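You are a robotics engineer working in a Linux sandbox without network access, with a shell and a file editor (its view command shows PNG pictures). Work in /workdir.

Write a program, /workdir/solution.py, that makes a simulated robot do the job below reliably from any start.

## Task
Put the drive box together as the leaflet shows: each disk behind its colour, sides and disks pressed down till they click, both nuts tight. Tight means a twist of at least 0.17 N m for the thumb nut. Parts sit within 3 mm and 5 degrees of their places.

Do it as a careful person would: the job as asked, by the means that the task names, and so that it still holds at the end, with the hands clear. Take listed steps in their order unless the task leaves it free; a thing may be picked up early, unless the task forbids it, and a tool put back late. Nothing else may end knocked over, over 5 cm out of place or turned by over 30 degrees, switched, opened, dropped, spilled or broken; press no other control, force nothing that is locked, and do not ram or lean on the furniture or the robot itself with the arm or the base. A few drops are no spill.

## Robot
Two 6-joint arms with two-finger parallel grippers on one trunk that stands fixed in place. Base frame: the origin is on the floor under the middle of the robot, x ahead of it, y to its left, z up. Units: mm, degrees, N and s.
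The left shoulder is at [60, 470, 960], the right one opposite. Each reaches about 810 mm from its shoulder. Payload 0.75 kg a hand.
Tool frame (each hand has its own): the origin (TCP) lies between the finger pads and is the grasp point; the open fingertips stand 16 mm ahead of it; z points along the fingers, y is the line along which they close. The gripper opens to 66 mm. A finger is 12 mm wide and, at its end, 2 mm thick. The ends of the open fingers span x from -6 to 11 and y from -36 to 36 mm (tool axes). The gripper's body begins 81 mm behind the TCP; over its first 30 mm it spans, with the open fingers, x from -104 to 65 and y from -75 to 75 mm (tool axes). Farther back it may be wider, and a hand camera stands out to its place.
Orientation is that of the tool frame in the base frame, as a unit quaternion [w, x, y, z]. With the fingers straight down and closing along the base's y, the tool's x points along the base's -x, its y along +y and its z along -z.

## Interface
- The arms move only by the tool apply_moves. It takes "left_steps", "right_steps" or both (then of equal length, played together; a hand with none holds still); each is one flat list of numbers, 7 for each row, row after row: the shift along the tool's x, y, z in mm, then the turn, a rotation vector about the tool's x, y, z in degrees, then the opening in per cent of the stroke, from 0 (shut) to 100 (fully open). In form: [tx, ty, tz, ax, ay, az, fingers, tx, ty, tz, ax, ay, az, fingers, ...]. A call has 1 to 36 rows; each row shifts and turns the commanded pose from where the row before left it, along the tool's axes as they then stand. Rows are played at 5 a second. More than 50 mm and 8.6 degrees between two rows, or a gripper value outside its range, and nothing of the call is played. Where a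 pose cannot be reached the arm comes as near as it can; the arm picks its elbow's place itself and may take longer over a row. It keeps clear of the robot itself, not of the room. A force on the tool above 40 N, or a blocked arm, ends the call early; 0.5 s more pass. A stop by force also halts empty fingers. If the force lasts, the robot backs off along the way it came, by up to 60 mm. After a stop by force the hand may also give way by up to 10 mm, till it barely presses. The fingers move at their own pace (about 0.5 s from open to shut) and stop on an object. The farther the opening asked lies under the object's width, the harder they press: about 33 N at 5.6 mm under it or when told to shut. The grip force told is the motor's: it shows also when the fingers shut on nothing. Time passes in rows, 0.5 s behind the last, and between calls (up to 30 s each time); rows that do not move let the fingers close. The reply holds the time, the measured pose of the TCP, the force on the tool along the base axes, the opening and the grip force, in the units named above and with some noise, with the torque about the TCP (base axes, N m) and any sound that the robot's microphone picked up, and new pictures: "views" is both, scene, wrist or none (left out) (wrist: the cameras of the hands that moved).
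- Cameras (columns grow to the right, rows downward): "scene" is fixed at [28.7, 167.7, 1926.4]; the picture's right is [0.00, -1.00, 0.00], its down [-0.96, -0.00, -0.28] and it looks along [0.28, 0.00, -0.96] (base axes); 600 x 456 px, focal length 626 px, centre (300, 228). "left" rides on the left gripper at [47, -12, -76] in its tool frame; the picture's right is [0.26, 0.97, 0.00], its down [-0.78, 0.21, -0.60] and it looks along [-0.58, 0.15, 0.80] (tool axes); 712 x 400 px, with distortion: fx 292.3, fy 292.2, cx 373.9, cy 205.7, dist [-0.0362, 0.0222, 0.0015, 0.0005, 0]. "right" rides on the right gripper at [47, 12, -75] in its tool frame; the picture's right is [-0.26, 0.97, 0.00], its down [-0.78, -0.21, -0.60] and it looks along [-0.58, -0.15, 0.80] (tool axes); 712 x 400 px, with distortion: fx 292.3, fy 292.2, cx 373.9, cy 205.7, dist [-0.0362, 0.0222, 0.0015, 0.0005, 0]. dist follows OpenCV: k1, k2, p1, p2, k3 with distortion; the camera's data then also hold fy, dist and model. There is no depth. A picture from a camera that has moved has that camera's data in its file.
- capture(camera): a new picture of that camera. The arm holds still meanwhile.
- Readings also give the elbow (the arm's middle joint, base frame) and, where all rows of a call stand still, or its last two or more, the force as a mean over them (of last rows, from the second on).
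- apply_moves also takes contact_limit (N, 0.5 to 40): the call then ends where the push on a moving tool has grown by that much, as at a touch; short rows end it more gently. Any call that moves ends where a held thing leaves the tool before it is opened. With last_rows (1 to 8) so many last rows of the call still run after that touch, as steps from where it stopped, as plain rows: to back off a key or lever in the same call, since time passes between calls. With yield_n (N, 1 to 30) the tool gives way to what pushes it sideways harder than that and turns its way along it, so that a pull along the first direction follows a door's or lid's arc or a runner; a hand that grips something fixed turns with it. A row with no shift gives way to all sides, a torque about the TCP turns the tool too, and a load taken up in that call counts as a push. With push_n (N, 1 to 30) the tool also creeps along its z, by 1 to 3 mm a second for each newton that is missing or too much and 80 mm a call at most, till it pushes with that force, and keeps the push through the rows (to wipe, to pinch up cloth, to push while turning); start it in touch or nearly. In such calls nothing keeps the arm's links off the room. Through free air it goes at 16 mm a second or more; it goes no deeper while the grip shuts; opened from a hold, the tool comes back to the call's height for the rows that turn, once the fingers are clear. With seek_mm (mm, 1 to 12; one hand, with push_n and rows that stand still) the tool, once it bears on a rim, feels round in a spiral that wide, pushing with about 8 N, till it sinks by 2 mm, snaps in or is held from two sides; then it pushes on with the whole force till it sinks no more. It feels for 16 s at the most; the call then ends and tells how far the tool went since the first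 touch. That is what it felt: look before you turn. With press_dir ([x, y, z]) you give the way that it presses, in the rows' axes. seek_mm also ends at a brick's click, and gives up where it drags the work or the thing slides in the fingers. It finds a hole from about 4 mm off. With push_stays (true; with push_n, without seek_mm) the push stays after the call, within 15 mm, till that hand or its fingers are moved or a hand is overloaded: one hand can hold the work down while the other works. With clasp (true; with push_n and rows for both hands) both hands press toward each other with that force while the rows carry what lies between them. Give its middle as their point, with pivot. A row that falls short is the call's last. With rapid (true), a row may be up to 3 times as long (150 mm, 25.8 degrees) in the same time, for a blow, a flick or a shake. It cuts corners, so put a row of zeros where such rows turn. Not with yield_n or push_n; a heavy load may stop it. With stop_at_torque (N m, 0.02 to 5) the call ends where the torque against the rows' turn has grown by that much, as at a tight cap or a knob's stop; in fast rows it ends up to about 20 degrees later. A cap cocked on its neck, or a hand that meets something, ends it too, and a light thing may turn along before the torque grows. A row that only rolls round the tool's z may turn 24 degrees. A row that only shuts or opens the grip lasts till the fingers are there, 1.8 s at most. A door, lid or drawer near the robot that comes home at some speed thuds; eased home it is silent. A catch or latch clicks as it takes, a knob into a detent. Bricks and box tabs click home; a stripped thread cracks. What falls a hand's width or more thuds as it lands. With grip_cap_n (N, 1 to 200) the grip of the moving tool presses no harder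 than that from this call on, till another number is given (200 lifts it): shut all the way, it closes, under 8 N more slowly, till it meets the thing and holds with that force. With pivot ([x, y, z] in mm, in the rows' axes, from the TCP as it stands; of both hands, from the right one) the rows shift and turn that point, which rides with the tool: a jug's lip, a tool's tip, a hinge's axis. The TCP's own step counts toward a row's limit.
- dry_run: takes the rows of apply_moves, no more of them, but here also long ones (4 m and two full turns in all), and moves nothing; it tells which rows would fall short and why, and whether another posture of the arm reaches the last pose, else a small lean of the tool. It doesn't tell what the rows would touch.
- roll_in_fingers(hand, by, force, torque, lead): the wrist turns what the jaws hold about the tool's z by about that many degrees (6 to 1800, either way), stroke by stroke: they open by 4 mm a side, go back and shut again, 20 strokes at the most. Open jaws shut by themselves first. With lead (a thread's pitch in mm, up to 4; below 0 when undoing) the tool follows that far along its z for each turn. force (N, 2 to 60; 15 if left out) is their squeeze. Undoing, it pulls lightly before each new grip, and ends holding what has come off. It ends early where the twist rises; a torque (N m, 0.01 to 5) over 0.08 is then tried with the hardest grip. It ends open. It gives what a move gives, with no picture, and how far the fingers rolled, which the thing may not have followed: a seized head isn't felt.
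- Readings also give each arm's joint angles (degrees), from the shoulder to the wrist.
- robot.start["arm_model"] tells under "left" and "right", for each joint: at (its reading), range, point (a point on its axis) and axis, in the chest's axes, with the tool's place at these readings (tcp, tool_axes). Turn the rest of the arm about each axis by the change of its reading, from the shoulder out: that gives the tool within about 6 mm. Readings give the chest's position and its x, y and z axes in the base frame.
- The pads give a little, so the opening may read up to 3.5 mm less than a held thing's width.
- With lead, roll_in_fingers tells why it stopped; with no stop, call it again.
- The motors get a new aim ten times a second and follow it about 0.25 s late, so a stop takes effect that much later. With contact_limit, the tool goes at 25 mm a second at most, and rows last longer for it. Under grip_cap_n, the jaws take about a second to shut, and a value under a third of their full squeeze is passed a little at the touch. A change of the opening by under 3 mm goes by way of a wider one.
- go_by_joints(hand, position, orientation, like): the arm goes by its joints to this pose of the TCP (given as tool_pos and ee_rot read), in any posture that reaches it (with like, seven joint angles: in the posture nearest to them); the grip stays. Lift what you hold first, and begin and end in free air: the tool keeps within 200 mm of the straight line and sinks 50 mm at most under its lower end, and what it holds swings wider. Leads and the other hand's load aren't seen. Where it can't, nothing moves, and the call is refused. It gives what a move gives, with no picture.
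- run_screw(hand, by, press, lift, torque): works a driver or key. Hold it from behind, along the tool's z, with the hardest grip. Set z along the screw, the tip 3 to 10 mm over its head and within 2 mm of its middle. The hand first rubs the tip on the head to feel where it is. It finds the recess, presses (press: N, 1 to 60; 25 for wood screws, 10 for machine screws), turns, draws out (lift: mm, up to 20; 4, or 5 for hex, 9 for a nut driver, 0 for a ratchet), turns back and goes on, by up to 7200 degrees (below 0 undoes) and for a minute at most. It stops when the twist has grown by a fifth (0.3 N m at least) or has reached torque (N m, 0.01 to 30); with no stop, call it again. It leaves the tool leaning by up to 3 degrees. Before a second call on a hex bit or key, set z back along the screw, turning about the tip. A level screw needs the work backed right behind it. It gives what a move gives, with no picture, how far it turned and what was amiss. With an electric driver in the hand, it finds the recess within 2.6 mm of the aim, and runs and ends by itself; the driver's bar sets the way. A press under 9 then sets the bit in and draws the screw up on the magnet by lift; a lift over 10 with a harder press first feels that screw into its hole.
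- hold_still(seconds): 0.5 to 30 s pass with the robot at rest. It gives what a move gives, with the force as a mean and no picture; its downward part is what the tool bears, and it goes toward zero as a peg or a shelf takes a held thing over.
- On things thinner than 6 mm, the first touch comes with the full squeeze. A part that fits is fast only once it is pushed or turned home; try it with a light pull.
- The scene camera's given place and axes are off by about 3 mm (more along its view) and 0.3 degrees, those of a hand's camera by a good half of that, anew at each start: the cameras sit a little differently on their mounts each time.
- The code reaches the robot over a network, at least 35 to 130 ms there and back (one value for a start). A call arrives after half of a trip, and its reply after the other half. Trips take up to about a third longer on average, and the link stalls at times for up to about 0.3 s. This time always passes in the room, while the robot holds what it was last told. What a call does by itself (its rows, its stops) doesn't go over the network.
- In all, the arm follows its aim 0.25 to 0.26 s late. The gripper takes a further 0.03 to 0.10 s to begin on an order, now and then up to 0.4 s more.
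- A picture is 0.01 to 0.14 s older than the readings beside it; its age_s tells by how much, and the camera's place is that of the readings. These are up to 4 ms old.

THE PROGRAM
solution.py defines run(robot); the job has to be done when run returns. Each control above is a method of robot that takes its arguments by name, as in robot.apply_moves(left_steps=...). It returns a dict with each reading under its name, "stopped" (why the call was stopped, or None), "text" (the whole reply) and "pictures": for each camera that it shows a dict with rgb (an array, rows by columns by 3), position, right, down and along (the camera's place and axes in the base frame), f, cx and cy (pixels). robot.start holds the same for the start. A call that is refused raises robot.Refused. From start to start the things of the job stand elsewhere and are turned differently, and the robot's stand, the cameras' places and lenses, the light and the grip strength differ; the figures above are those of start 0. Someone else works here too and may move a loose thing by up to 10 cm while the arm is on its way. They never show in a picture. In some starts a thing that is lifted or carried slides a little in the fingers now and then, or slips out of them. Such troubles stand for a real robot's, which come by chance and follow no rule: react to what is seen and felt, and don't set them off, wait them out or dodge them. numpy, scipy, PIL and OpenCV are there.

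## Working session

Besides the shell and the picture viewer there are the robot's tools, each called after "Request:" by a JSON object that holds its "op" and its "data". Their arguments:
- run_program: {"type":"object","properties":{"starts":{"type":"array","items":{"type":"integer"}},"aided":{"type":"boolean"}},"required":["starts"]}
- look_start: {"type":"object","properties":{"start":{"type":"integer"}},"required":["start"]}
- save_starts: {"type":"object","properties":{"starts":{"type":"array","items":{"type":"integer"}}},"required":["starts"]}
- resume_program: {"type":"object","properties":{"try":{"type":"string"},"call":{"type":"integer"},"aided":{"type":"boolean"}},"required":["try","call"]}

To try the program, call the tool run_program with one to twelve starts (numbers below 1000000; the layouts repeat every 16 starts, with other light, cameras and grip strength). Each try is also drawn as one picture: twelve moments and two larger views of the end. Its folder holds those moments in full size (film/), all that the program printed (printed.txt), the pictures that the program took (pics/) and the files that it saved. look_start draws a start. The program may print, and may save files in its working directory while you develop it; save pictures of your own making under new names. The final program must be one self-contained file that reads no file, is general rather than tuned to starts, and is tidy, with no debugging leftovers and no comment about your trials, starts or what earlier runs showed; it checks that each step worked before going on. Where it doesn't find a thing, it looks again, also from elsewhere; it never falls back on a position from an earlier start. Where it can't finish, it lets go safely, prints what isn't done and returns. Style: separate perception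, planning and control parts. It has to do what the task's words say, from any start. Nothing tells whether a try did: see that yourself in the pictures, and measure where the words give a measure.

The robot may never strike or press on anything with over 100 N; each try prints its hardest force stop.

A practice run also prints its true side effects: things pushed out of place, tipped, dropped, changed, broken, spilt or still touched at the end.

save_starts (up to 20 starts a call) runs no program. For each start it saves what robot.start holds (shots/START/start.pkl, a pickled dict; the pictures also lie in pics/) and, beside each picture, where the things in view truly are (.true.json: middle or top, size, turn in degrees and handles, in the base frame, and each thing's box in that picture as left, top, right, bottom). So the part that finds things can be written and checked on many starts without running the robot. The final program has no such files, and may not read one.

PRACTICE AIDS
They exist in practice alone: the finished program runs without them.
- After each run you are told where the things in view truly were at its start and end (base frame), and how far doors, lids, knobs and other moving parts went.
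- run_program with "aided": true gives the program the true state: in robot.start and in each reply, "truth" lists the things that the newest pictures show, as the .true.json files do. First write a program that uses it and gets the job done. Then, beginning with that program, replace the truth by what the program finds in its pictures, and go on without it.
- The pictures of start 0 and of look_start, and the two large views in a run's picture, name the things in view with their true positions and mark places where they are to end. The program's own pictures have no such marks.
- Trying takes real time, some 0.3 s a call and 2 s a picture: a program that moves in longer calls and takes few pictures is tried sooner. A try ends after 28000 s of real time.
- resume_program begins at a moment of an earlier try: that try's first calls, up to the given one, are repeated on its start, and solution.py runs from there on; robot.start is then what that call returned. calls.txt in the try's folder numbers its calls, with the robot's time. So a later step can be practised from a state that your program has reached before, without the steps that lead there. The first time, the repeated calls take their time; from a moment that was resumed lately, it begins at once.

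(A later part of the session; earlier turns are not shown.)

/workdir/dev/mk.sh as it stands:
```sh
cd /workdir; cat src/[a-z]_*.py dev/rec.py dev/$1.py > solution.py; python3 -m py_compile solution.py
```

View /workdir/pics/a.png

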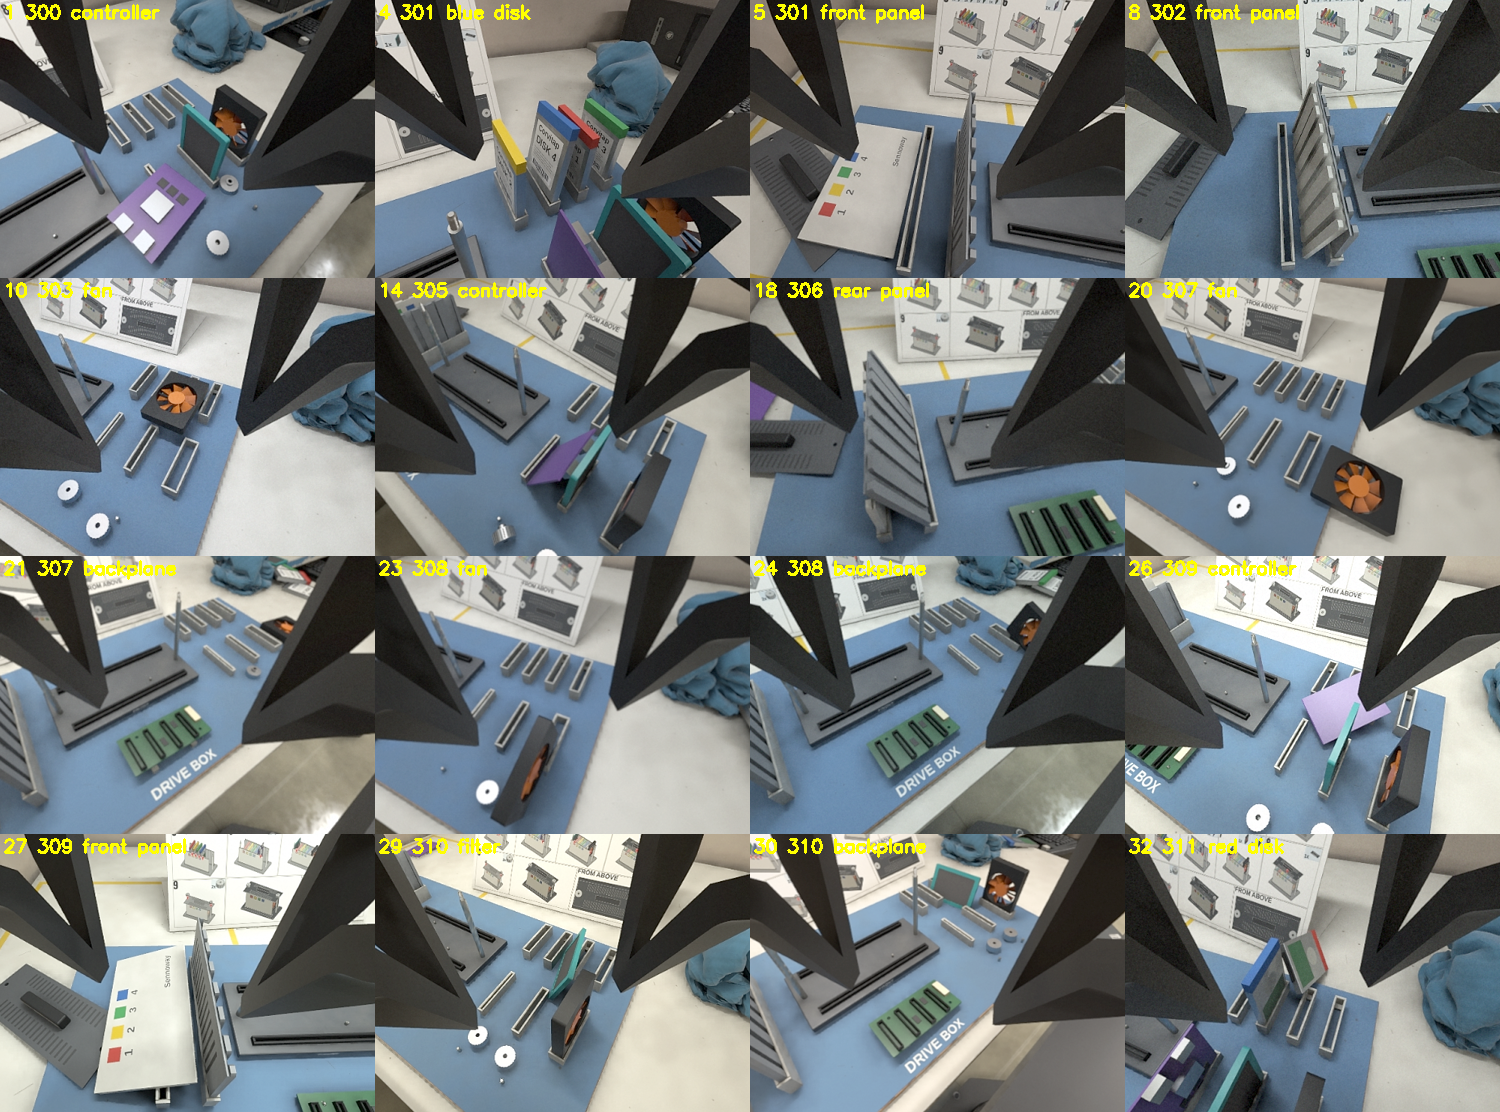

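```bash
cd /workdir && rm -rf dev/src_v3 && cp -r src dev/src_v3 && sh dev/mk.sh full
```

```text
(no output)
```

Request:
{"op": "run_program", "data": {"starts": [400,401,402,404,405,406,408,409,411,412,413,415]}}

```text
start 400: the program ran to its end; ended at 1268 s after 666 calls; force stops 0; side effects: none; picture: runs/024_start400/film.png
truly, at the start (base frame, mm): backplane board middle [300.0, 225.0, 764.0], turned -90.0 degrees; fan cassette middle [380.0, -61.0, 802.0], turned -90.0 degrees; dust filter middle [380.0, -1.0, 802.0], turned -90.0 degrees; controller card middle [380.0, 53.0, 802.0], turned -90.0 degrees; drive box lid middle [415.0, 505.0, 762.0], turned 0.0 degrees; front side panel middle [415.0, 427.0, 807.0], turned 0.0 degrees; rear side panel middle [415.0, 378.0, 807.0], turned 0.0 degrees; red disk drive middle [500.0, -19.0, 805.0], turned -90.0 degrees; yellow disk drive middle [500.0, 65.0, 805.0], turned -90.0 degrees; green disk drive middle [500.0, -61.0, 805.0], turned -90.0 degrees; blue disk drive middle [500.0, 23.0, 805.0], turned -90.0 degrees; thumb nut middle [310.0, 68.0, 760.0], turned -86.0 degrees; thumb nut middle [290.0, -20.0, 760.0], turned -90.0 degrees; drive box base middle [420.0, 225.0, 821.0], turned -90.0 degrees; blue job board middle [405.0, 225.0, 762.0], turned -90.0 degrees
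truly, at the end (base frame, mm): fan cassette middle [421.0, 149.0, 824.0], turned -90.0 degrees; drive box lid middle [420.0, 226.0, 887.0], turned -90.0 degrees; front side panel middle [385.0, 225.0, 821.0], turned -90.0 degrees; rear side panel middle [455.0, 225.0, 821.0], turned -90.0 degrees; thumb nut middle [420.0, 325.0, 887.0], turned -134.0 degrees; thumb nut middle [420.0, 125.0, 887.0], turned -106.0 degrees; drive box base middle [420.0, 225.0, 821.0], turned -90.0 degrees; blue job board middle [405.0, 225.0, 762.0], turned -90.0 degrees
The left nut has borne a twist read as 0.29 N m.
The right nut has borne a twist read as 0.28 N m.
The drive box is put together.

start 401: the program ran to its end; ended at 1441 s after 748 calls; force stops 0; side effects: none; picture: runs/024_start401/film.png
truly, at the start (base frame, mm): backplane board middle [300.0, 125.0, 764.0], turned -90.0 degrees; fan cassette middle [380.0, -161.0, 802.0], turned -90.0 degrees; dust filter middle [380.0, -101.0, 802.0], turned -90.0 degrees; controller card middle [380.0, -47.0, 802.0], turned -90.0 degrees; drive box lid middle [498.0, 421.0, 762.0], turned 14.0 degrees; front side panel middle [415.0, 327.0, 807.0], turned 0.0 degrees; rear side panel middle [415.0, 278.0, 807.0], turned 0.0 degrees; red disk drive middle [500.0, -119.0, 805.0], turned -90.0 degrees; yellow disk drive middle [500.0, -35.0, 805.0], turned -90.0 degrees; green disk drive middle [500.0, -161.0, 805.0], turned -90.0 degrees; blue disk drive middle [500.0, -77.0, 805.0], turned -90.0 degrees; thumb nut middle [290.0, -50.0, 760.0], turned -90.0 degrees; thumb nut middle [290.0, -120.0, 760.0], turned -90.0 degrees; drive box base middle [420.0, 125.0, 821.0], turned -90.0 degrees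; blue job board middle [405.0, 125.0, 762.0], turned -90.0 degrees; drive box leaflet middle [715.0, 105.0, 873.0], turned -100.0 degrees
truly, at the end (base frame, mm): fan cassette middle [420.0, 48.0, 824.0], turned -90.0 degrees; drive box lid middle [421.0, 124.0, 887.0], turned -90.0 degrees; front side panel middle [385.0, 125.0, 821.0], turned -90.0 degrees; rear side panel middle [455.0, 125.0, 821.0], turned -90.0 degrees; thumb nut middle [420.0, 225.0, 887.0], turned -96.0 degrees; thumb nut middle [420.0, 25.0, 887.0], turned -150.0 degrees; blue staff t-shirt middle [627.0, -366.0, 784.0], its own corners (two of the hem, then the upper outer ends) [[533.0, -373.0, 743.0], [637.0, -347.0, 742.0], [546.0, -494.0, 752.0], [558.0, -306.0, 741.0]], the middle of its top edge [737.0, -397.0, 745.0], 12% lying open
rear panel, try 1: the left arm was stopped: stopped in row 11 (left hand): the held thing left the tool; the commanded pose is now the measured one
The left nut has borne a twist read as 0.29 N m.
The right nut has borne a twist read as 0.29 N m.
The drive box is put together.

start 402: the program ran to its end; ended at 1537 s after 838 calls; force stops 0; side effects: none; picture: runs/024_start402/film.png
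truly, at the start (base frame, mm): backplane board middle [350.0, 125.0, 764.0], turned -90.0 degrees; fan cassette middle [430.0, -161.0, 802.0], turned -90.0 degrees; dust filter middle [430.0, -101.0, 802.0], turned -90.0 degrees; controller card middle [430.0, -47.0, 802.0], turned -90.0 degrees; drive box lid middle [524.0, 484.0, 761.0], turned -105.0 degrees; front side panel middle [465.0, 327.0, 807.0], turned 0.0 degrees; rear side panel middle [465.0, 278.0, 807.0], turned 0.0 degrees; red disk drive middle [550.0, -119.0, 805.0], turned -90.0 degrees; yellow disk drive middle [550.0, -35.0, 805.0], turned -90.0 degrees; green disk drive middle [550.0, -161.0, 805.0], turned -90.0 degrees; blue disk drive middle [550.0, -77.0, 805.0], turned -90.0 degrees; thumb nut middle [332.0, -61.0, 760.0], turned -56.0 degrees; thumb nut middle [333.0, -134.0, 760.0], turned 150.0 degrees; drive box base middle [470.0, 125.0, 821.0], turned -90.0 degrees; blue job board middle [455.0, 125.0, 762.0], turned -90.0 degrees
truly, at the end (base frame, mm): drive box lid middle [465.0, 123.0, 887.0], turned 88.0 degrees; front side panel middle [431.0, 124.0, 821.0], turned -92.0 degrees; thumb nut middle [469.0, 223.0, 887.0], turned -59.0 degrees; thumb nut middle [463.0, 23.0, 887.0], turned 123.0 degrees
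blue disk, try 1: no grip on the blue disk lets a hand put it in
The left nut has borne a twist read as 0.30 N m.
The right nut has borne a twist read as 0.29 N m.
The drive box is put together.

start 404: the program ran to its end; ended at 1450 s after 786 calls; force stops 0; side effects: none; picture: runs/024_start404/film.png
truly, at the start (base frame, mm): backplane board middle [350.0, 125.0, 764.0], turned -90.0 degrees; fan cassette middle [430.0, -161.0, 802.0], turned -90.0 degrees; dust filter middle [430.0, -101.0, 802.0], turned -90.0 degrees; controller card middle [430.0, -47.0, 802.0], turned -90.0 degrees; drive box lid middle [455.0, 495.0, 760.0], turned -77.0 degrees; front side panel middle [465.0, 327.0, 807.0], turned 0.0 degrees; rear side panel middle [465.0, 278.0, 807.0], turned 0.0 degrees; red disk drive middle [550.0, -119.0, 805.0], turned -90.0 degrees; yellow disk drive middle [550.0, -35.0, 805.0], turned -90.0 degrees; green disk drive middle [550.0, -161.0, 805.0], turned -90.0 degrees; blue disk drive middle [550.0, -77.0, 805.0], turned -90.0 degrees; thumb nut middle [340.0, -50.0, 760.0], turned -90.0 degrees; thumb nut middle [340.0, -120.0, 760.0], turned -90.0 degrees; drive box base middle [470.0, 125.0, 821.0], turned -90.0 degrees; blue job board middle [455.0, 125.0, 762.0], turned -90.0 degrees; blue staff t-shirt middle [677.0, -365.0, 784.0], its own corners (two of the hem, then the upper outer ends) [[583.0, -373.0, 743.0], [687.0, -347.0, 742.0], [596.0, -494.0, 752.0], [608.0, -306.0, 741.0]], the middle of its top edge [787.0, -397.0, 745.0], 12% lying open
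truly, at the end (base frame, mm): fan cassette middle [465.0, 47.0, 824.0], turned -90.0 degrees; drive box lid middle [466.0, 124.0, 887.0], turned -90.0 degrees; front side panel middle [431.0, 123.0, 821.0], turned -91.0 degrees; thumb nut middle [467.0, 223.0, 887.0], turned -144.0 degrees; thumb nut middle [465.0, 23.0, 887.0], turned -117.0 degrees
The left nut has borne a twist read as 0.28 N m.
The right nut has borne a twist read as 0.29 N m.
The drive box is put together.

start 405: the program ran to its end; ended at 1813 s after 1119 calls; force stops 0; side effects: none; picture: runs/024_start405/film.png
truly, at the start (base frame, mm): backplane board middle [400.0, 125.0, 764.0], turned -90.0 degrees; fan cassette middle [480.0, -161.0, 802.0], turned -90.0 degrees; dust filter middle [480.0, -101.0, 802.0], turned -90.0 degrees; controller card middle [480.0, -47.0, 802.0], turned -90.0 degrees; drive box lid middle [536.0, 484.0, 761.0], turned 57.0 degrees; front side panel middle [515.0, 327.0, 807.0], turned 0.0 degrees; rear side panel middle [515.0, 278.0, 807.0], turned 0.0 degrees; red disk drive middle [600.0, -119.0, 805.0], turned -90.0 degrees; yellow disk drive middle [600.0, -35.0, 805.0], turned -90.0 degrees; green disk drive middle [600.0, -161.0, 805.0], turned -90.0 degrees; blue disk drive middle [600.0, -77.0, 805.0], turned -90.0 degrees; thumb nut middle [390.0, -50.0, 760.0], turned -90.0 degrees; thumb nut middle [406.0, -117.0, 760.0], turned -175.0 degrees; drive box base middle [520.0, 125.0, 821.0], turned -90.0 degrees; blue job board middle [505.0, 125.0, 762.0], turned -90.0 degrees
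truly, at the end (base frame, mm): fan cassette middle [511.0, 45.0, 824.0], turned -92.0 degrees; drive box lid middle [513.0, 121.0, 887.0], turned -92.0 degrees; front side panel middle [478.0, 123.0, 821.0], turned -92.0 degrees; rear side panel middle [549.0, 120.0, 821.0], turned -92.0 degrees; thumb nut middle [510.0, 22.0, 887.0], turned -177.0 degrees; thumb nut middle [517.0, 221.0, 887.0], turned 151.0 degrees
The left nut has borne a twist read as 0.30 N m.
right nut, try 1: the right nut does not go in
The right nut has borne a twist read as 0.28 N m.
The drive box is put together.

start 406: the program ran to its end; ended at 1516 s after 764 calls; force stops 0; side effects: none; picture: runs/024_start406/film.png
truly, at the start (base frame, mm): backplane board middle [300.0, 125.0, 764.0], turned -90.0 degrees; fan cassette middle [380.0, -161.0, 802.0], turned -90.0 degrees; dust filter middle [380.0, -101.0, 802.0], turned -90.0 degrees; controller card middle [380.0, -47.0, 802.0], turned -90.0 degrees; drive box lid middle [419.0, 505.0, 759.0], turned -56.0 degrees; front side panel middle [415.0, 327.0, 807.0], turned 0.0 degrees; rear side panel middle [415.0, 278.0, 807.0], turned 0.0 degrees; red disk drive middle [500.0, -119.0, 805.0], turned -90.0 degrees; yellow disk drive middle [500.0, -35.0, 805.0], turned -90.0 degrees; green disk drive middle [500.0, -161.0, 805.0], turned -90.0 degrees; blue disk drive middle [500.0, -77.0, 805.0], turned -90.0 degrees; thumb nut middle [310.0, -65.0, 760.0], turned -179.0 degrees; thumb nut middle [312.0, -109.0, 760.0], turned -88.0 degrees; drive box base middle [420.0, 125.0, 821.0], turned -90.0 degrees; blue job board middle [405.0, 125.0, 762.0], turned -90.0 degrees; drive box leaflet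 middle [711.0, 28.0, 873.0], turned -84.0 degrees
truly, at the end (base frame, mm): fan cassette middle [420.0, 48.0, 824.0], turned -90.0 degrees; drive box lid middle [420.0, 125.0, 887.0], turned -90.0 degrees; front side panel middle [384.0, 124.0, 821.0], turned -90.0 degrees; rear side panel middle [455.0, 125.0, 821.0], turned -90.0 degrees; thumb nut middle [419.0, 225.0, 887.0], turned 174.0 degrees; thumb nut middle [420.0, 25.0, 887.0], turned -152.0 degrees; blue staff t-shirt middle [627.0, -366.0, 784.0], its own corners (two of the hem, then the upper outer ends) [[533.0, -373.0, 743.0], [637.0, -347.0, 742.0], [546.0, -494.0, 752.0], [558.0, -306.0, 741.0]], the middle of its top edge [737.0, -397.0, 745.0], 12% lying open
yellow disk, try 1: the left arm was stopped: stopped in row 10 (left hand): the held thing left the tool; the commanded pose is now the measured one
The left nut has borne a twist read as 0.31 N m.
The right nut has borne a twist read as 0.30 N m.
The drive box is put together.

start 408: the program ran to its end; ended at 1525 s after 835 calls; force stops 0; side effects: none; picture: runs/024_start408/film.png
truly, at the start (base frame, mm): backplane board middle [400.0, 175.0, 764.0], turned -90.0 degrees; fan cassette middle [480.0, -111.0, 802.0], turned -90.0 degrees; dust filter middle [480.0, -51.0, 802.0], turned -90.0 degrees; controller card middle [480.0, 3.0, 802.0], turned -90.0 degrees; drive box lid middle [522.0, 543.0, 760.0], turned -75.0 degrees; front side panel middle [515.0, 377.0, 807.0], turned 0.0 degrees; rear side panel middle [515.0, 328.0, 807.0], turned 0.0 degrees; red disk drive middle [600.0, -69.0, 805.0], turned -90.0 degrees; yellow disk drive middle [600.0, 15.0, 805.0], turned -90.0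 degrees; green disk drive middle [600.0, -111.0, 805.0], turned -90.0 degrees; blue disk drive middle [600.0, -27.0, 805.0], turned -90.0 degrees; thumb nut middle [390.0, 0.0, 760.0], turned -90.0 degrees; thumb nut middle [383.0, -84.0, 760.0], turned 17.0 degrees; drive box base middle [520.0, 175.0, 821.0], turned -90.0 degrees; blue job board middle [505.0, 175.0, 762.0], turned -90.0 degrees
truly, at the end (base frame, mm): fan cassette middle [514.0, 96.0, 824.0], turned -91.0 degrees; drive box lid middle [516.0, 172.0, 887.0], turned -91.0 degrees; front side panel middle [480.0, 173.0, 821.0], turned -91.0 degrees; rear side panel middle [550.0, 172.0, 821.0], turned -91.0 degrees; thumb nut middle [517.0, 273.0, 887.0], turned -100.0 degrees; thumb nut middle [513.0, 73.0, 887.0], turned 19.0 degrees
The left nut has borne a twist read as 0.32 N m.
The right nut has borne a twist read as 0.29 N m.
The drive box is put together.

start 409: the program ran to its end; ended at 1365 s after 727 calls; force stops 0; side effects: none; picture: runs/024_start409/film.png
truly, at the start (base frame, mm): backplane board middle [350.0, 175.0, 764.0], turned -90.0 degrees; fan cassette middle [430.0, -111.0, 802.0], turned -90.0 degrees; dust filter middle [430.0, -51.0, 802.0], turned -90.0 degrees; controller card middle [430.0, 3.0, 802.0], turned -90.0 degrees; drive box lid middle [434.0, 545.0, 759.0], turned -20.0 degrees; front side panel middle [465.0, 377.0, 807.0], turned 0.0 degrees; rear side panel middle [465.0, 328.0, 807.0], turned 0.0 degrees; red disk drive middle [550.0, -69.0, 805.0], turned -90.0 degrees; yellow disk drive middle [550.0, 15.0, 805.0], turned -90.0 degrees; green disk drive middle [550.0, -111.0, 805.0], turned -90.0 degrees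; blue disk drive middle [550.0, -27.0, 805.0], turned -90.0 degrees; thumb nut middle [340.0, 0.0, 760.0], turned -90.0 degrees; thumb nut middle [354.0, -66.0, 760.0], turned 29.0 degrees; drive box base middle [470.0, 175.0, 821.0], turned -90.0 degrees; blue job board middle [455.0, 175.0, 762.0], turned -90.0 degrees; drive box leaflet middle [747.0, 146.0, 873.0], turned -91.0 degrees
truly, at the end (base frame, mm): fan cassette middle [469.0, 99.0, 824.0], turned -90.0 degrees; drive box lid middle [470.0, 176.0, 887.0], turned -90.0 degrees; front side panel middle [434.0, 175.0, 821.0], turned -90.0 degrees; rear side panel middle [505.0, 175.0, 821.0], turned -90.0 degrees; thumb nut middle [469.0, 275.0, 887.0], turned -83.0 degrees; thumb nut middle [470.0, 75.0, 887.0], turned -14.0 degrees
The left nut has borne a twist read as 0.28 N m.
The right nut has borne a twist read as 0.29 N m.
The drive box is put together.

start 411: the program ran to its end; ended at 1379 s after 726 calls; force stops 0; side effects: none; picture: runs/024_start411/film.png
truly, at the start (base frame, mm): backplane board middle [250.0, 125.0, 764.0], turned -90.0 degrees; fan cassette middle [330.0, -161.0, 802.0], turned -90.0 degrees; dust filter middle [330.0, -101.0, 802.0], turned -90.0 degrees; controller card middle [330.0, -47.0, 802.0], turned -90.0 degrees; drive box lid middle [301.0, 470.0, 762.0], turned -9.0 degrees; front side panel middle [365.0, 327.0, 807.0], turned 0.0 degrees; rear side panel middle [365.0, 278.0, 807.0], turned 0.0 degrees; red disk drive middle [450.0, -119.0, 805.0], turned -90.0 degrees; yellow disk drive middle [450.0, -35.0, 805.0], turned -90.0 degrees; green disk drive middle [450.0, -161.0, 805.0], turned -90.0 degrees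; blue disk drive middle [450.0, -77.0, 805.0], turned -90.0 degrees; thumb nut middle [249.0, -66.0, 760.0], turned 61.0 degrees; thumb nut middle [240.0, -120.0, 760.0], turned -90.0 degrees; drive box base middle [370.0, 125.0, 821.0], turned -90.0 degrees; blue job board middle [355.0, 125.0, 762.0], turned -90.0 degrees; drive box leaflet middle [657.0, 76.0, 873.0], turned -94.0 degrees
truly, at the end (base frame, mm): drive box lid middle [369.0, 124.0, 887.0], turned -91.0 degrees; front side panel middle [333.0, 125.0, 821.0], turned -91.0 degrees; thumb nut middle [370.0, 224.0, 887.0], turned 52.0 degrees; thumb nut middle [367.0, 24.0, 887.0], turned -114.0 degrees; blue staff t-shirt middle [577.0, -366.0, 784.0], its own corners (two of the hem, then the upper outer ends) [[483.0, -373.0, 743.0], [587.0, -347.0, 742.0], [496.0, -494.0, 752.0], [508.0, -306.0, 741.0]], the middle of its top edge [687.0, -397.0, 745.0], 12% lying open
The left nut has borne a twist read as 0.32 N m.
The right nut has borne a twist read as 0.29 N m.
The drive box is put together.

start 412: the program ran to its end; ended at 1315 s after 698 calls; force stops 0; side effects: none; picture: runs/024_start412/film.png
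truly, at the start (base frame, mm): backplane board middle [300.0, 225.0, 764.0], turned -90.0 degrees; fan cassette middle [380.0, -61.0, 802.0], turned -90.0 degrees; dust filter middle [380.0, -1.0, 802.0], turned -90.0 degrees; controller card middle [380.0, 53.0, 802.0], turned -90.0 degrees; drive box lid middle [440.0, 558.0, 762.0], turned 16.0 degrees; front side panel middle [415.0, 427.0, 807.0], turned 0.0 degrees; rear side panel middle [415.0, 378.0, 807.0], turned 0.0 degrees; red disk drive middle [500.0, -19.0, 805.0], turned -90.0 degrees; yellow disk drive middle [500.0, 65.0, 805.0], turned -90.0 degrees; green disk drive middle [500.0, -61.0, 805.0], turned -90.0 degrees; blue disk drive middle [500.0, 23.0, 805.0], turned -90.0 degrees; thumb nut middle [290.0, 50.0, 760.0], turned -90.0 degrees; thumb nut middle [290.0, -20.0, 760.0], turned -90.0 degrees; drive box base middle [420.0, 225.0, 821.0], turned -90.0 degrees; blue job board middle [405.0, 225.0, 762.0], turned -90.0 degrees; drive box leaflet middle [706.0, 223.0, 873.0], turned -89.0 degrees
truly, at the end (base frame, mm): fan cassette middle [420.0, 149.0, 824.0], turned -90.0 degrees; drive box lid middle [420.0, 225.0, 887.0], turned -90.0 degrees; front side panel middle [385.0, 225.0, 821.0], turned -90.0 degrees; rear side panel middle [455.0, 225.0, 821.0], turned -90.0 degrees; thumb nut middle [420.0, 325.0, 887.0], turned -86.0 degrees; thumb nut middle [420.0, 125.0, 887.0], turned -106.0 degrees; drive box base middle [420.0, 225.0, 821.0], turned -90.0 degrees; blue job board middle [405.0, 225.0, 762.0], turned -90.0 degrees
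The left nut has borne a twist read as 0.29 N m.
The right nut has borne a twist read as 0.29 N m.
The drive box is put together.

start 413: the program ran to its end; ended at 1467 s after 787 calls; force stops 0; side effects: none; picture: runs/024_start413/film.png
truly, at the start (base frame, mm): backplane board middle [350.0, 225.0, 764.0], turned -90.0 degrees; fan cassette middle [430.0, -61.0, 802.0], turned -90.0 degrees; dust filter middle [430.0, -1.0, 802.0], turned -90.0 degrees; controller card middle [430.0, 53.0, 802.0], turned -90.0 degrees; drive box lid middle [455.0, 590.0, 760.0], turned 56.0 degrees; front side panel middle [465.0, 427.0, 807.0], turned 0.0 degrees; rear side panel middle [465.0, 378.0, 807.0], turned 0.0 degrees; red disk drive middle [550.0, -19.0, 805.0], turned -90.0 degrees; yellow disk drive middle [550.0, 65.0, 805.0], turned -90.0 degrees; green disk drive middle [550.0, -61.0, 805.0], turned -90.0 degrees; blue disk drive middle [550.0, 23.0, 805.0], turned -90.0 degrees; thumb nut middle [325.0, 66.0, 760.0], turned 6.0 degrees; thumb nut middle [340.0, -20.0, 760.0], turned -90.0 degrees; drive box base middle [470.0, 225.0, 821.0], turned -90.0 degrees; blue job board middle [455.0, 225.0, 762.0], turned -90.0 degrees; drive box leaflet middle [776.0, 236.0, 873.0], turned -88.0 degrees
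truly, at the end (base frame, mm): fan cassette middle [470.0, 149.0, 824.0], turned -90.0 degrees; drive box lid middle [471.0, 225.0, 887.0], turned -90.0 degrees; front side panel middle [435.0, 225.0, 821.0], turned -90.0 degrees; rear side panel middle [505.0, 225.0, 821.0], turned -90.0 degrees; thumb nut middle [470.0, 325.0, 887.0], turned -7.0 degrees; thumb nut middle [470.0, 125.0, 887.0], turned -100.0 degrees; drive box base middle [470.0, 225.0, 821.0], turned -90.0 degrees; blue job board middle [455.0, 225.0, 762.0], turned -90.0 degrees
The left nut has borne a twist read as 0.29 N m.
The right nut has borne a twist read as 0.30 N m.
The drive box is put together.

start 415: the program ran to its end; ended at 1559 s after 834 calls; force stops 0; side effects: none; picture: runs/024_start415/film.png
truly, at the start (base frame, mm): backplane board middle [350.0, 125.0, 764.0], turned -90.0 degrees; fan cassette middle [430.0, -161.0, 802.0], turned -90.0 degrees; dust filter middle [430.0, -101.0, 802.0], turned -90.0 degrees; controller card middle [430.0, -47.0, 802.0], turned -90.0 degrees; drive box lid middle [496.0, 500.0, 760.0], turned 73.0 degrees; front side panel middle [465.0, 327.0, 807.0], turned 0.0 degrees; rear side panel middle [465.0, 278.0, 807.0], turned 0.0 degrees; red disk drive middle [550.0, -119.0, 805.0], turned -90.0 degrees; yellow disk drive middle [550.0, -35.0, 805.0], turned -90.0 degrees; green disk drive middle [550.0, -161.0, 805.0], turned -90.0 degrees; blue disk drive middle [550.0, -77.0, 805.0], turned -90.0 degrees; thumb nut middle [340.0, -50.0, 760.0], turned -90.0 degrees; thumb nut middle [322.0, -101.0, 760.0], turned 148.0 degrees; drive box base middle [470.0, 125.0, 821.0], turned -90.0 degrees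; blue job board middle [455.0, 125.0, 762.0], turned -90.0 degrees; drive box leaflet middle [766.0, 165.0, 873.0], turned -90.0 degrees
truly, at the end (base frame, mm): fan cassette middle [467.0, 48.0, 824.0], turned -90.0 degrees; drive box lid middle [468.0, 124.0, 887.0], turned -90.0 degrees; front side panel middle [432.0, 124.0, 821.0], turned -90.0 degrees; rear side panel middle [502.0, 124.0, 821.0], turned -90.0 degrees; thumb nut middle [468.0, 224.0, 887.0], turned -125.0 degrees; thumb nut middle [467.0, 24.0, 887.0], turned 91.0 degrees
The left nut has borne a twist read as 0.29 N m.
The right nut has borne a twist read as 0.31 N m.
The drive box is put together.
```

```bash
cd /workdir && cat dev/sum.py | head -30; python3 dev/sum.py 024 | cut -c1-220; cat dev/tr.sh; grep -n "TROUBLE\|CHECKPOINT" runs/024_start402/trace.txt runs/024_start405/trace.txt | cut -c1-150
```

```text
# sum.py run-prefix: compact overview of traces
import glob,sys,re
for d in sorted(glob.glob(f'/workdir/runs/{sys.argv[1]}*')):
    out=[];sc=[];se=[];ev=[]
    for l in open(d+'/trace.txt'):
        w=l.split()
        if len(w)<2: continue
        if w[1]=='measure': sc.append(float(re.search(r' [lrs] \d+ ([\d.]+)',l)[1]))
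        elif w[1]=='see': se.append(float(w[3]))
        elif w[1] in('SOUND','STOPPED','REACH','TROUBLE','NOTE'): ev.append(w[0]+' '.join(w[1+(w[1]=='SOUND'):])[:90].replace("['",'').replace("']",''))
        elif w[1]=='CHECKPOINT':
            out.append(f"{w[2][:5]}{w[0]} m{min(sc,default=1):.2f} see0:{se.count(0)}/{len(se)} {' '.join(ev)}");sc=[];se=[];ev=[]
    print(d.split('/')[-1],' | '.join(out),'END',' '.join(ev))
024_start400 backp[61] m0.70 see0:0/16  | rear[92] m0.82 see0:0/7 [85]snap | front[124] m0.79 see0:0/7 [117]snap | red[164] m0.67 see0:0/8 [157]snap | yello[202] m0.62 see0:0/7 [195]snap | green[244] m0.52 see0:0/9 [237]
024_start401 backp[66] m0.71 see0:0/16  | rear[113] m0.83 see0:0/9 [75]STOPPED stopped in row 11 (left hand): the held thing left the tool; the commanded pose is [75]TROUBLE rear panel try 1: the left arm was stopped: st
024_start402 backp[63] m0.66 see0:0/16 [36]NOTE anchor [0.0 0.8 -1.9 -0.0 0.8 0.0] | rear[93] m0.82 see0:0/7 [86]snap | front[130] m0.83 see0:0/7 [123]snap | red[181] m0.65 see0:0/10 [174]snap | yello[225] m0.62 see0:0/9
024_start404 backp[69] m0.69 see0:0/16  | rear[104] m0.83 see0:0/7 [97]snap | front[137] m0.79 see0:0/7 [130]snap | red[184] m0.57 see0:0/10 [177]snap | yello[226] m0.51 see0:0/9 [219]snap | green[268] m0.60 see0:0/9 [26
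024_start405 backp[70] m0.64 see0:0/18  | rear[110] m0.83 see0:0/9 [103]snap | front[146] m0.81 see0:0/7 [139]snap | red[197] m0.64 see0:0/10 [190]snap | yello[264] m0.63 see0:0/13 [257]snap | green[339] m0.64 see0:0/13 
024_start406 backp[66] m0.66 see0:0/16  | rear[96] m0.84 see0:0/7 [89]snap | front[126] m0.75 see0:0/7 [119]snap | red[175] m0.56 see0:0/10 [168]snap | yello[240] m0.75 see0:0/9 [185]STOPPED stopped in row 10 (left hand)
024_start408 backp[63] m0.68 see0:0/16  | rear[95] m0.77 see0:0/7 [88]snap | front[126] m0.81 see0:0/7 [119]snap | red[176] m0.50 see0:0/10 [152]NOTE anchor [-0.0 0.9 -1.2 -0.0 0.0 -0.0] [169]snap | yello[222] m0.60 see0
024_start409 backp[64] m0.65 see0:0/16  | rear[93] m0.75 see0:0/7 [86]snap | front[123] m0.70 see0:0/7 [116]snap | red[174] m0.65 see0:0/10 [167]snap | yello[225] m0.57 see0:0/7 [207]pop [213]snap [219]snap | green[266] 
024_start411 backp[67] m0.70 see0:0/16  | rear[100] m0.84 see0:0/7 [93]snap | front[131] m0.71 see0:0/7 [124]snap | red[182] m0.54 see0:0/10 [175]snap | yello[218] m0.70 see0:0/7 [211]snap | green[268] m0.49 see0:0/9 [26
024_start412 backp[61] m0.62 see0:0/16  | rear[96] m0.74 see0:0/7 [89]snap | front[133] m0.72 see0:0/7 [126]snap | red[177] m0.73 see0:0/8 [170]snap | yello[212] m0.63 see0:0/7 [205]snap | green[255] m0.59 see0:0/9 [248]
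024_start413 backp[69] m0.65 see0:0/18  | rear[104] m0.79 see0:0/7 [97]snap | front[135] m0.80 see0:0/7 [128]snap | red[177] m0.57 see0:1/8 [171]snap | yello[230] m0.66 see0:0/9 [223]snap | green[283] m0.65 see0:0/9 [276
024_start415 backp[69] m0.71 see0:0/16  | rear[100] m0.79 see0:0/7 [92]snap | front[132] m0.74 see0:0/7 [125]snap | red[180] m0.77 see0:0/10 [173]snap | yello[224] m0.69 see0:0/9 [217]snap | green[265] m0.64 see0:0/9 [25
# tr.sh run from to
awk -F'[][]' -v a=$2 -v b=$3 '$2>=a && $2<=b' /workdir/runs/$1/trace.txt | sed 's/ Mz [-0-9.]*//; s/  mv//; s/ tw .*//; s/measure //; s/-0\.0/0/g; s/\.0\([] ]\)/\1/g' | cut -c1-140
runs/024_start402/trace.txt:56:[63] CHECKPOINT backplane in 109.6 [469.29 123.23 752.33  -0.34]
runs/024_start402/trace.txt:94:[93] CHECKPOINT rear panel in 155.8 [468.79 123.33 752.32  -0.21]
runs/024_start402/trace.txt:137:[130] CHECKPOINT front panel in 218.8 [469.36 123.28 752.16  -0.02]
runs/024_start402/trace.txt:194:[181] CHECKPOINT red disk in 310.4 [469.45 124.26 752.22  -0.12]
runs/024_start402/trace.txt:246:[225] CHECKPOINT yellow disk in 383.7 [469.3  124.13 752.25  -0.05]
runs/024_start402/trace.txt:296:[267] CHECKPOINT green disk in 456.1 [469.38 124.05 752.24  -0.11]
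runs/024_start402/trace.txt:364:[333] TROUBLE blue disk try 1: no grip on the blue disk lets a hand put it in
runs/024_start402/trace.txt:422:[385] CHECKPOINT blue disk in 649.4 [469.49 123.82 752.11  -0.09]
runs/024_start402/trace.txt:467:[426] CHECKPOINT controller in 717.1 [469.38 123.84 752.08  -0.08]
runs/024_start402/trace.txt:517:[469] CHECKPOINT filter in 793.2 [469.33 124.04 752.01  -0.1 ]
runs/024_start402/trace.txt:572:[517] CHECKPOINT fan in 878.3 [469.27 123.66 751.97  -0.01]
runs/024_start402/trace.txt:609:[551] CHECKPOINT lid in 941.3 [468.74 123.97 752.01   0.04]
runs/024_start402/trace.txt:713:[657] TROUBLE The left nut has borne a twist read as 0.30 N m.
runs/024_start402/trace.txt:725:[668] CHECKPOINT left nut in 1217.5 [467.77 124.07 751.84   0.21]
runs/024_start402/trace.txt:868:[825] TROUBLE The right nut has borne a twist read as 0.29 N m.
runs/024_start402/trace.txt:881:[836] CHECKPOINT right nut in 1531.6 [463.99 122.14 751.81  -1.8 ]
runs/024_start402/trace.txt:882:[836] TROUBLE The drive box is put together.
runs/024_start405/trace.txt:64:[70] CHECKPOINT backplane in 117.5 [525.33 130.18 751.57   0.36]
runs/024_start405/trace.txt:114:[110] CHECKPOINT rear panel in 175.6 [525.03 129.84 751.73   0.59]
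runs/024_start405/trace.txt:156:[146] CHECKPOINT front panel in 237.4 [525.54 129.69 751.72   0.71]
runs/024_start405/trace.txt:212:[197] CHECKPOINT red disk in 327.8 [525.51 130.61 751.54   0.61]
runs/024_start405/trace.txt:288:[264] CHECKPOINT yellow disk in 434.1 [525.6  130.46 751.5    0.6 ]
runs/024_start405/trace.txt:372:[339] CHECKPOINT green disk in 551.7 [525.41 130.4  751.35   0.58]
runs/024_start405/trace.txt:444:[401] CHECKPOINT blue disk in 652.0 [525.73 130.1  751.41   0.51]
runs/024_start405/trace.txt:489:[441] CHECKPOINT controller in 718.5 [525.62 129.97 751.44   0.58]
runs/024_start405/trace.txt:545:[493] CHECKPOINT filter in 808.9 [525.1  130.27 751.46   0.55]
runs/024_start405/trace.txt:600:[541] CHECKPOINT fan in 893.7 [525.4  129.88 751.51   0.58]
runs/024_start405/trace.txt:638:[576] CHECKPOINT lid in 955.9 [524.82 130.04 751.59   0.71]
runs/024_start405/trace.txt:749:[690] TROUBLE The left nut has borne a twist read as 0.30 N m.
runs/024_start405/trace.txt:761:[701] CHECKPOINT left nut in 1240.8 [524.61 130.23 751.5    0.65]
runs/024_start405/trace.txt:897:[811] TROUBLE right nut try 1: the right nut does not go in
runs/024_start405/trace.txt:1195:[1106] TROUBLE The right nut has borne a twist read as 0.28 N m.
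runs/024_start405/trace.txt:1208:[1117] CHECKPOINT right nut in 1807.0 [517.9  126.2  751.51  -1.79]
runs/024_start405/trace.txt:1209:[1117] TROUBLE The drive box is put together.
```

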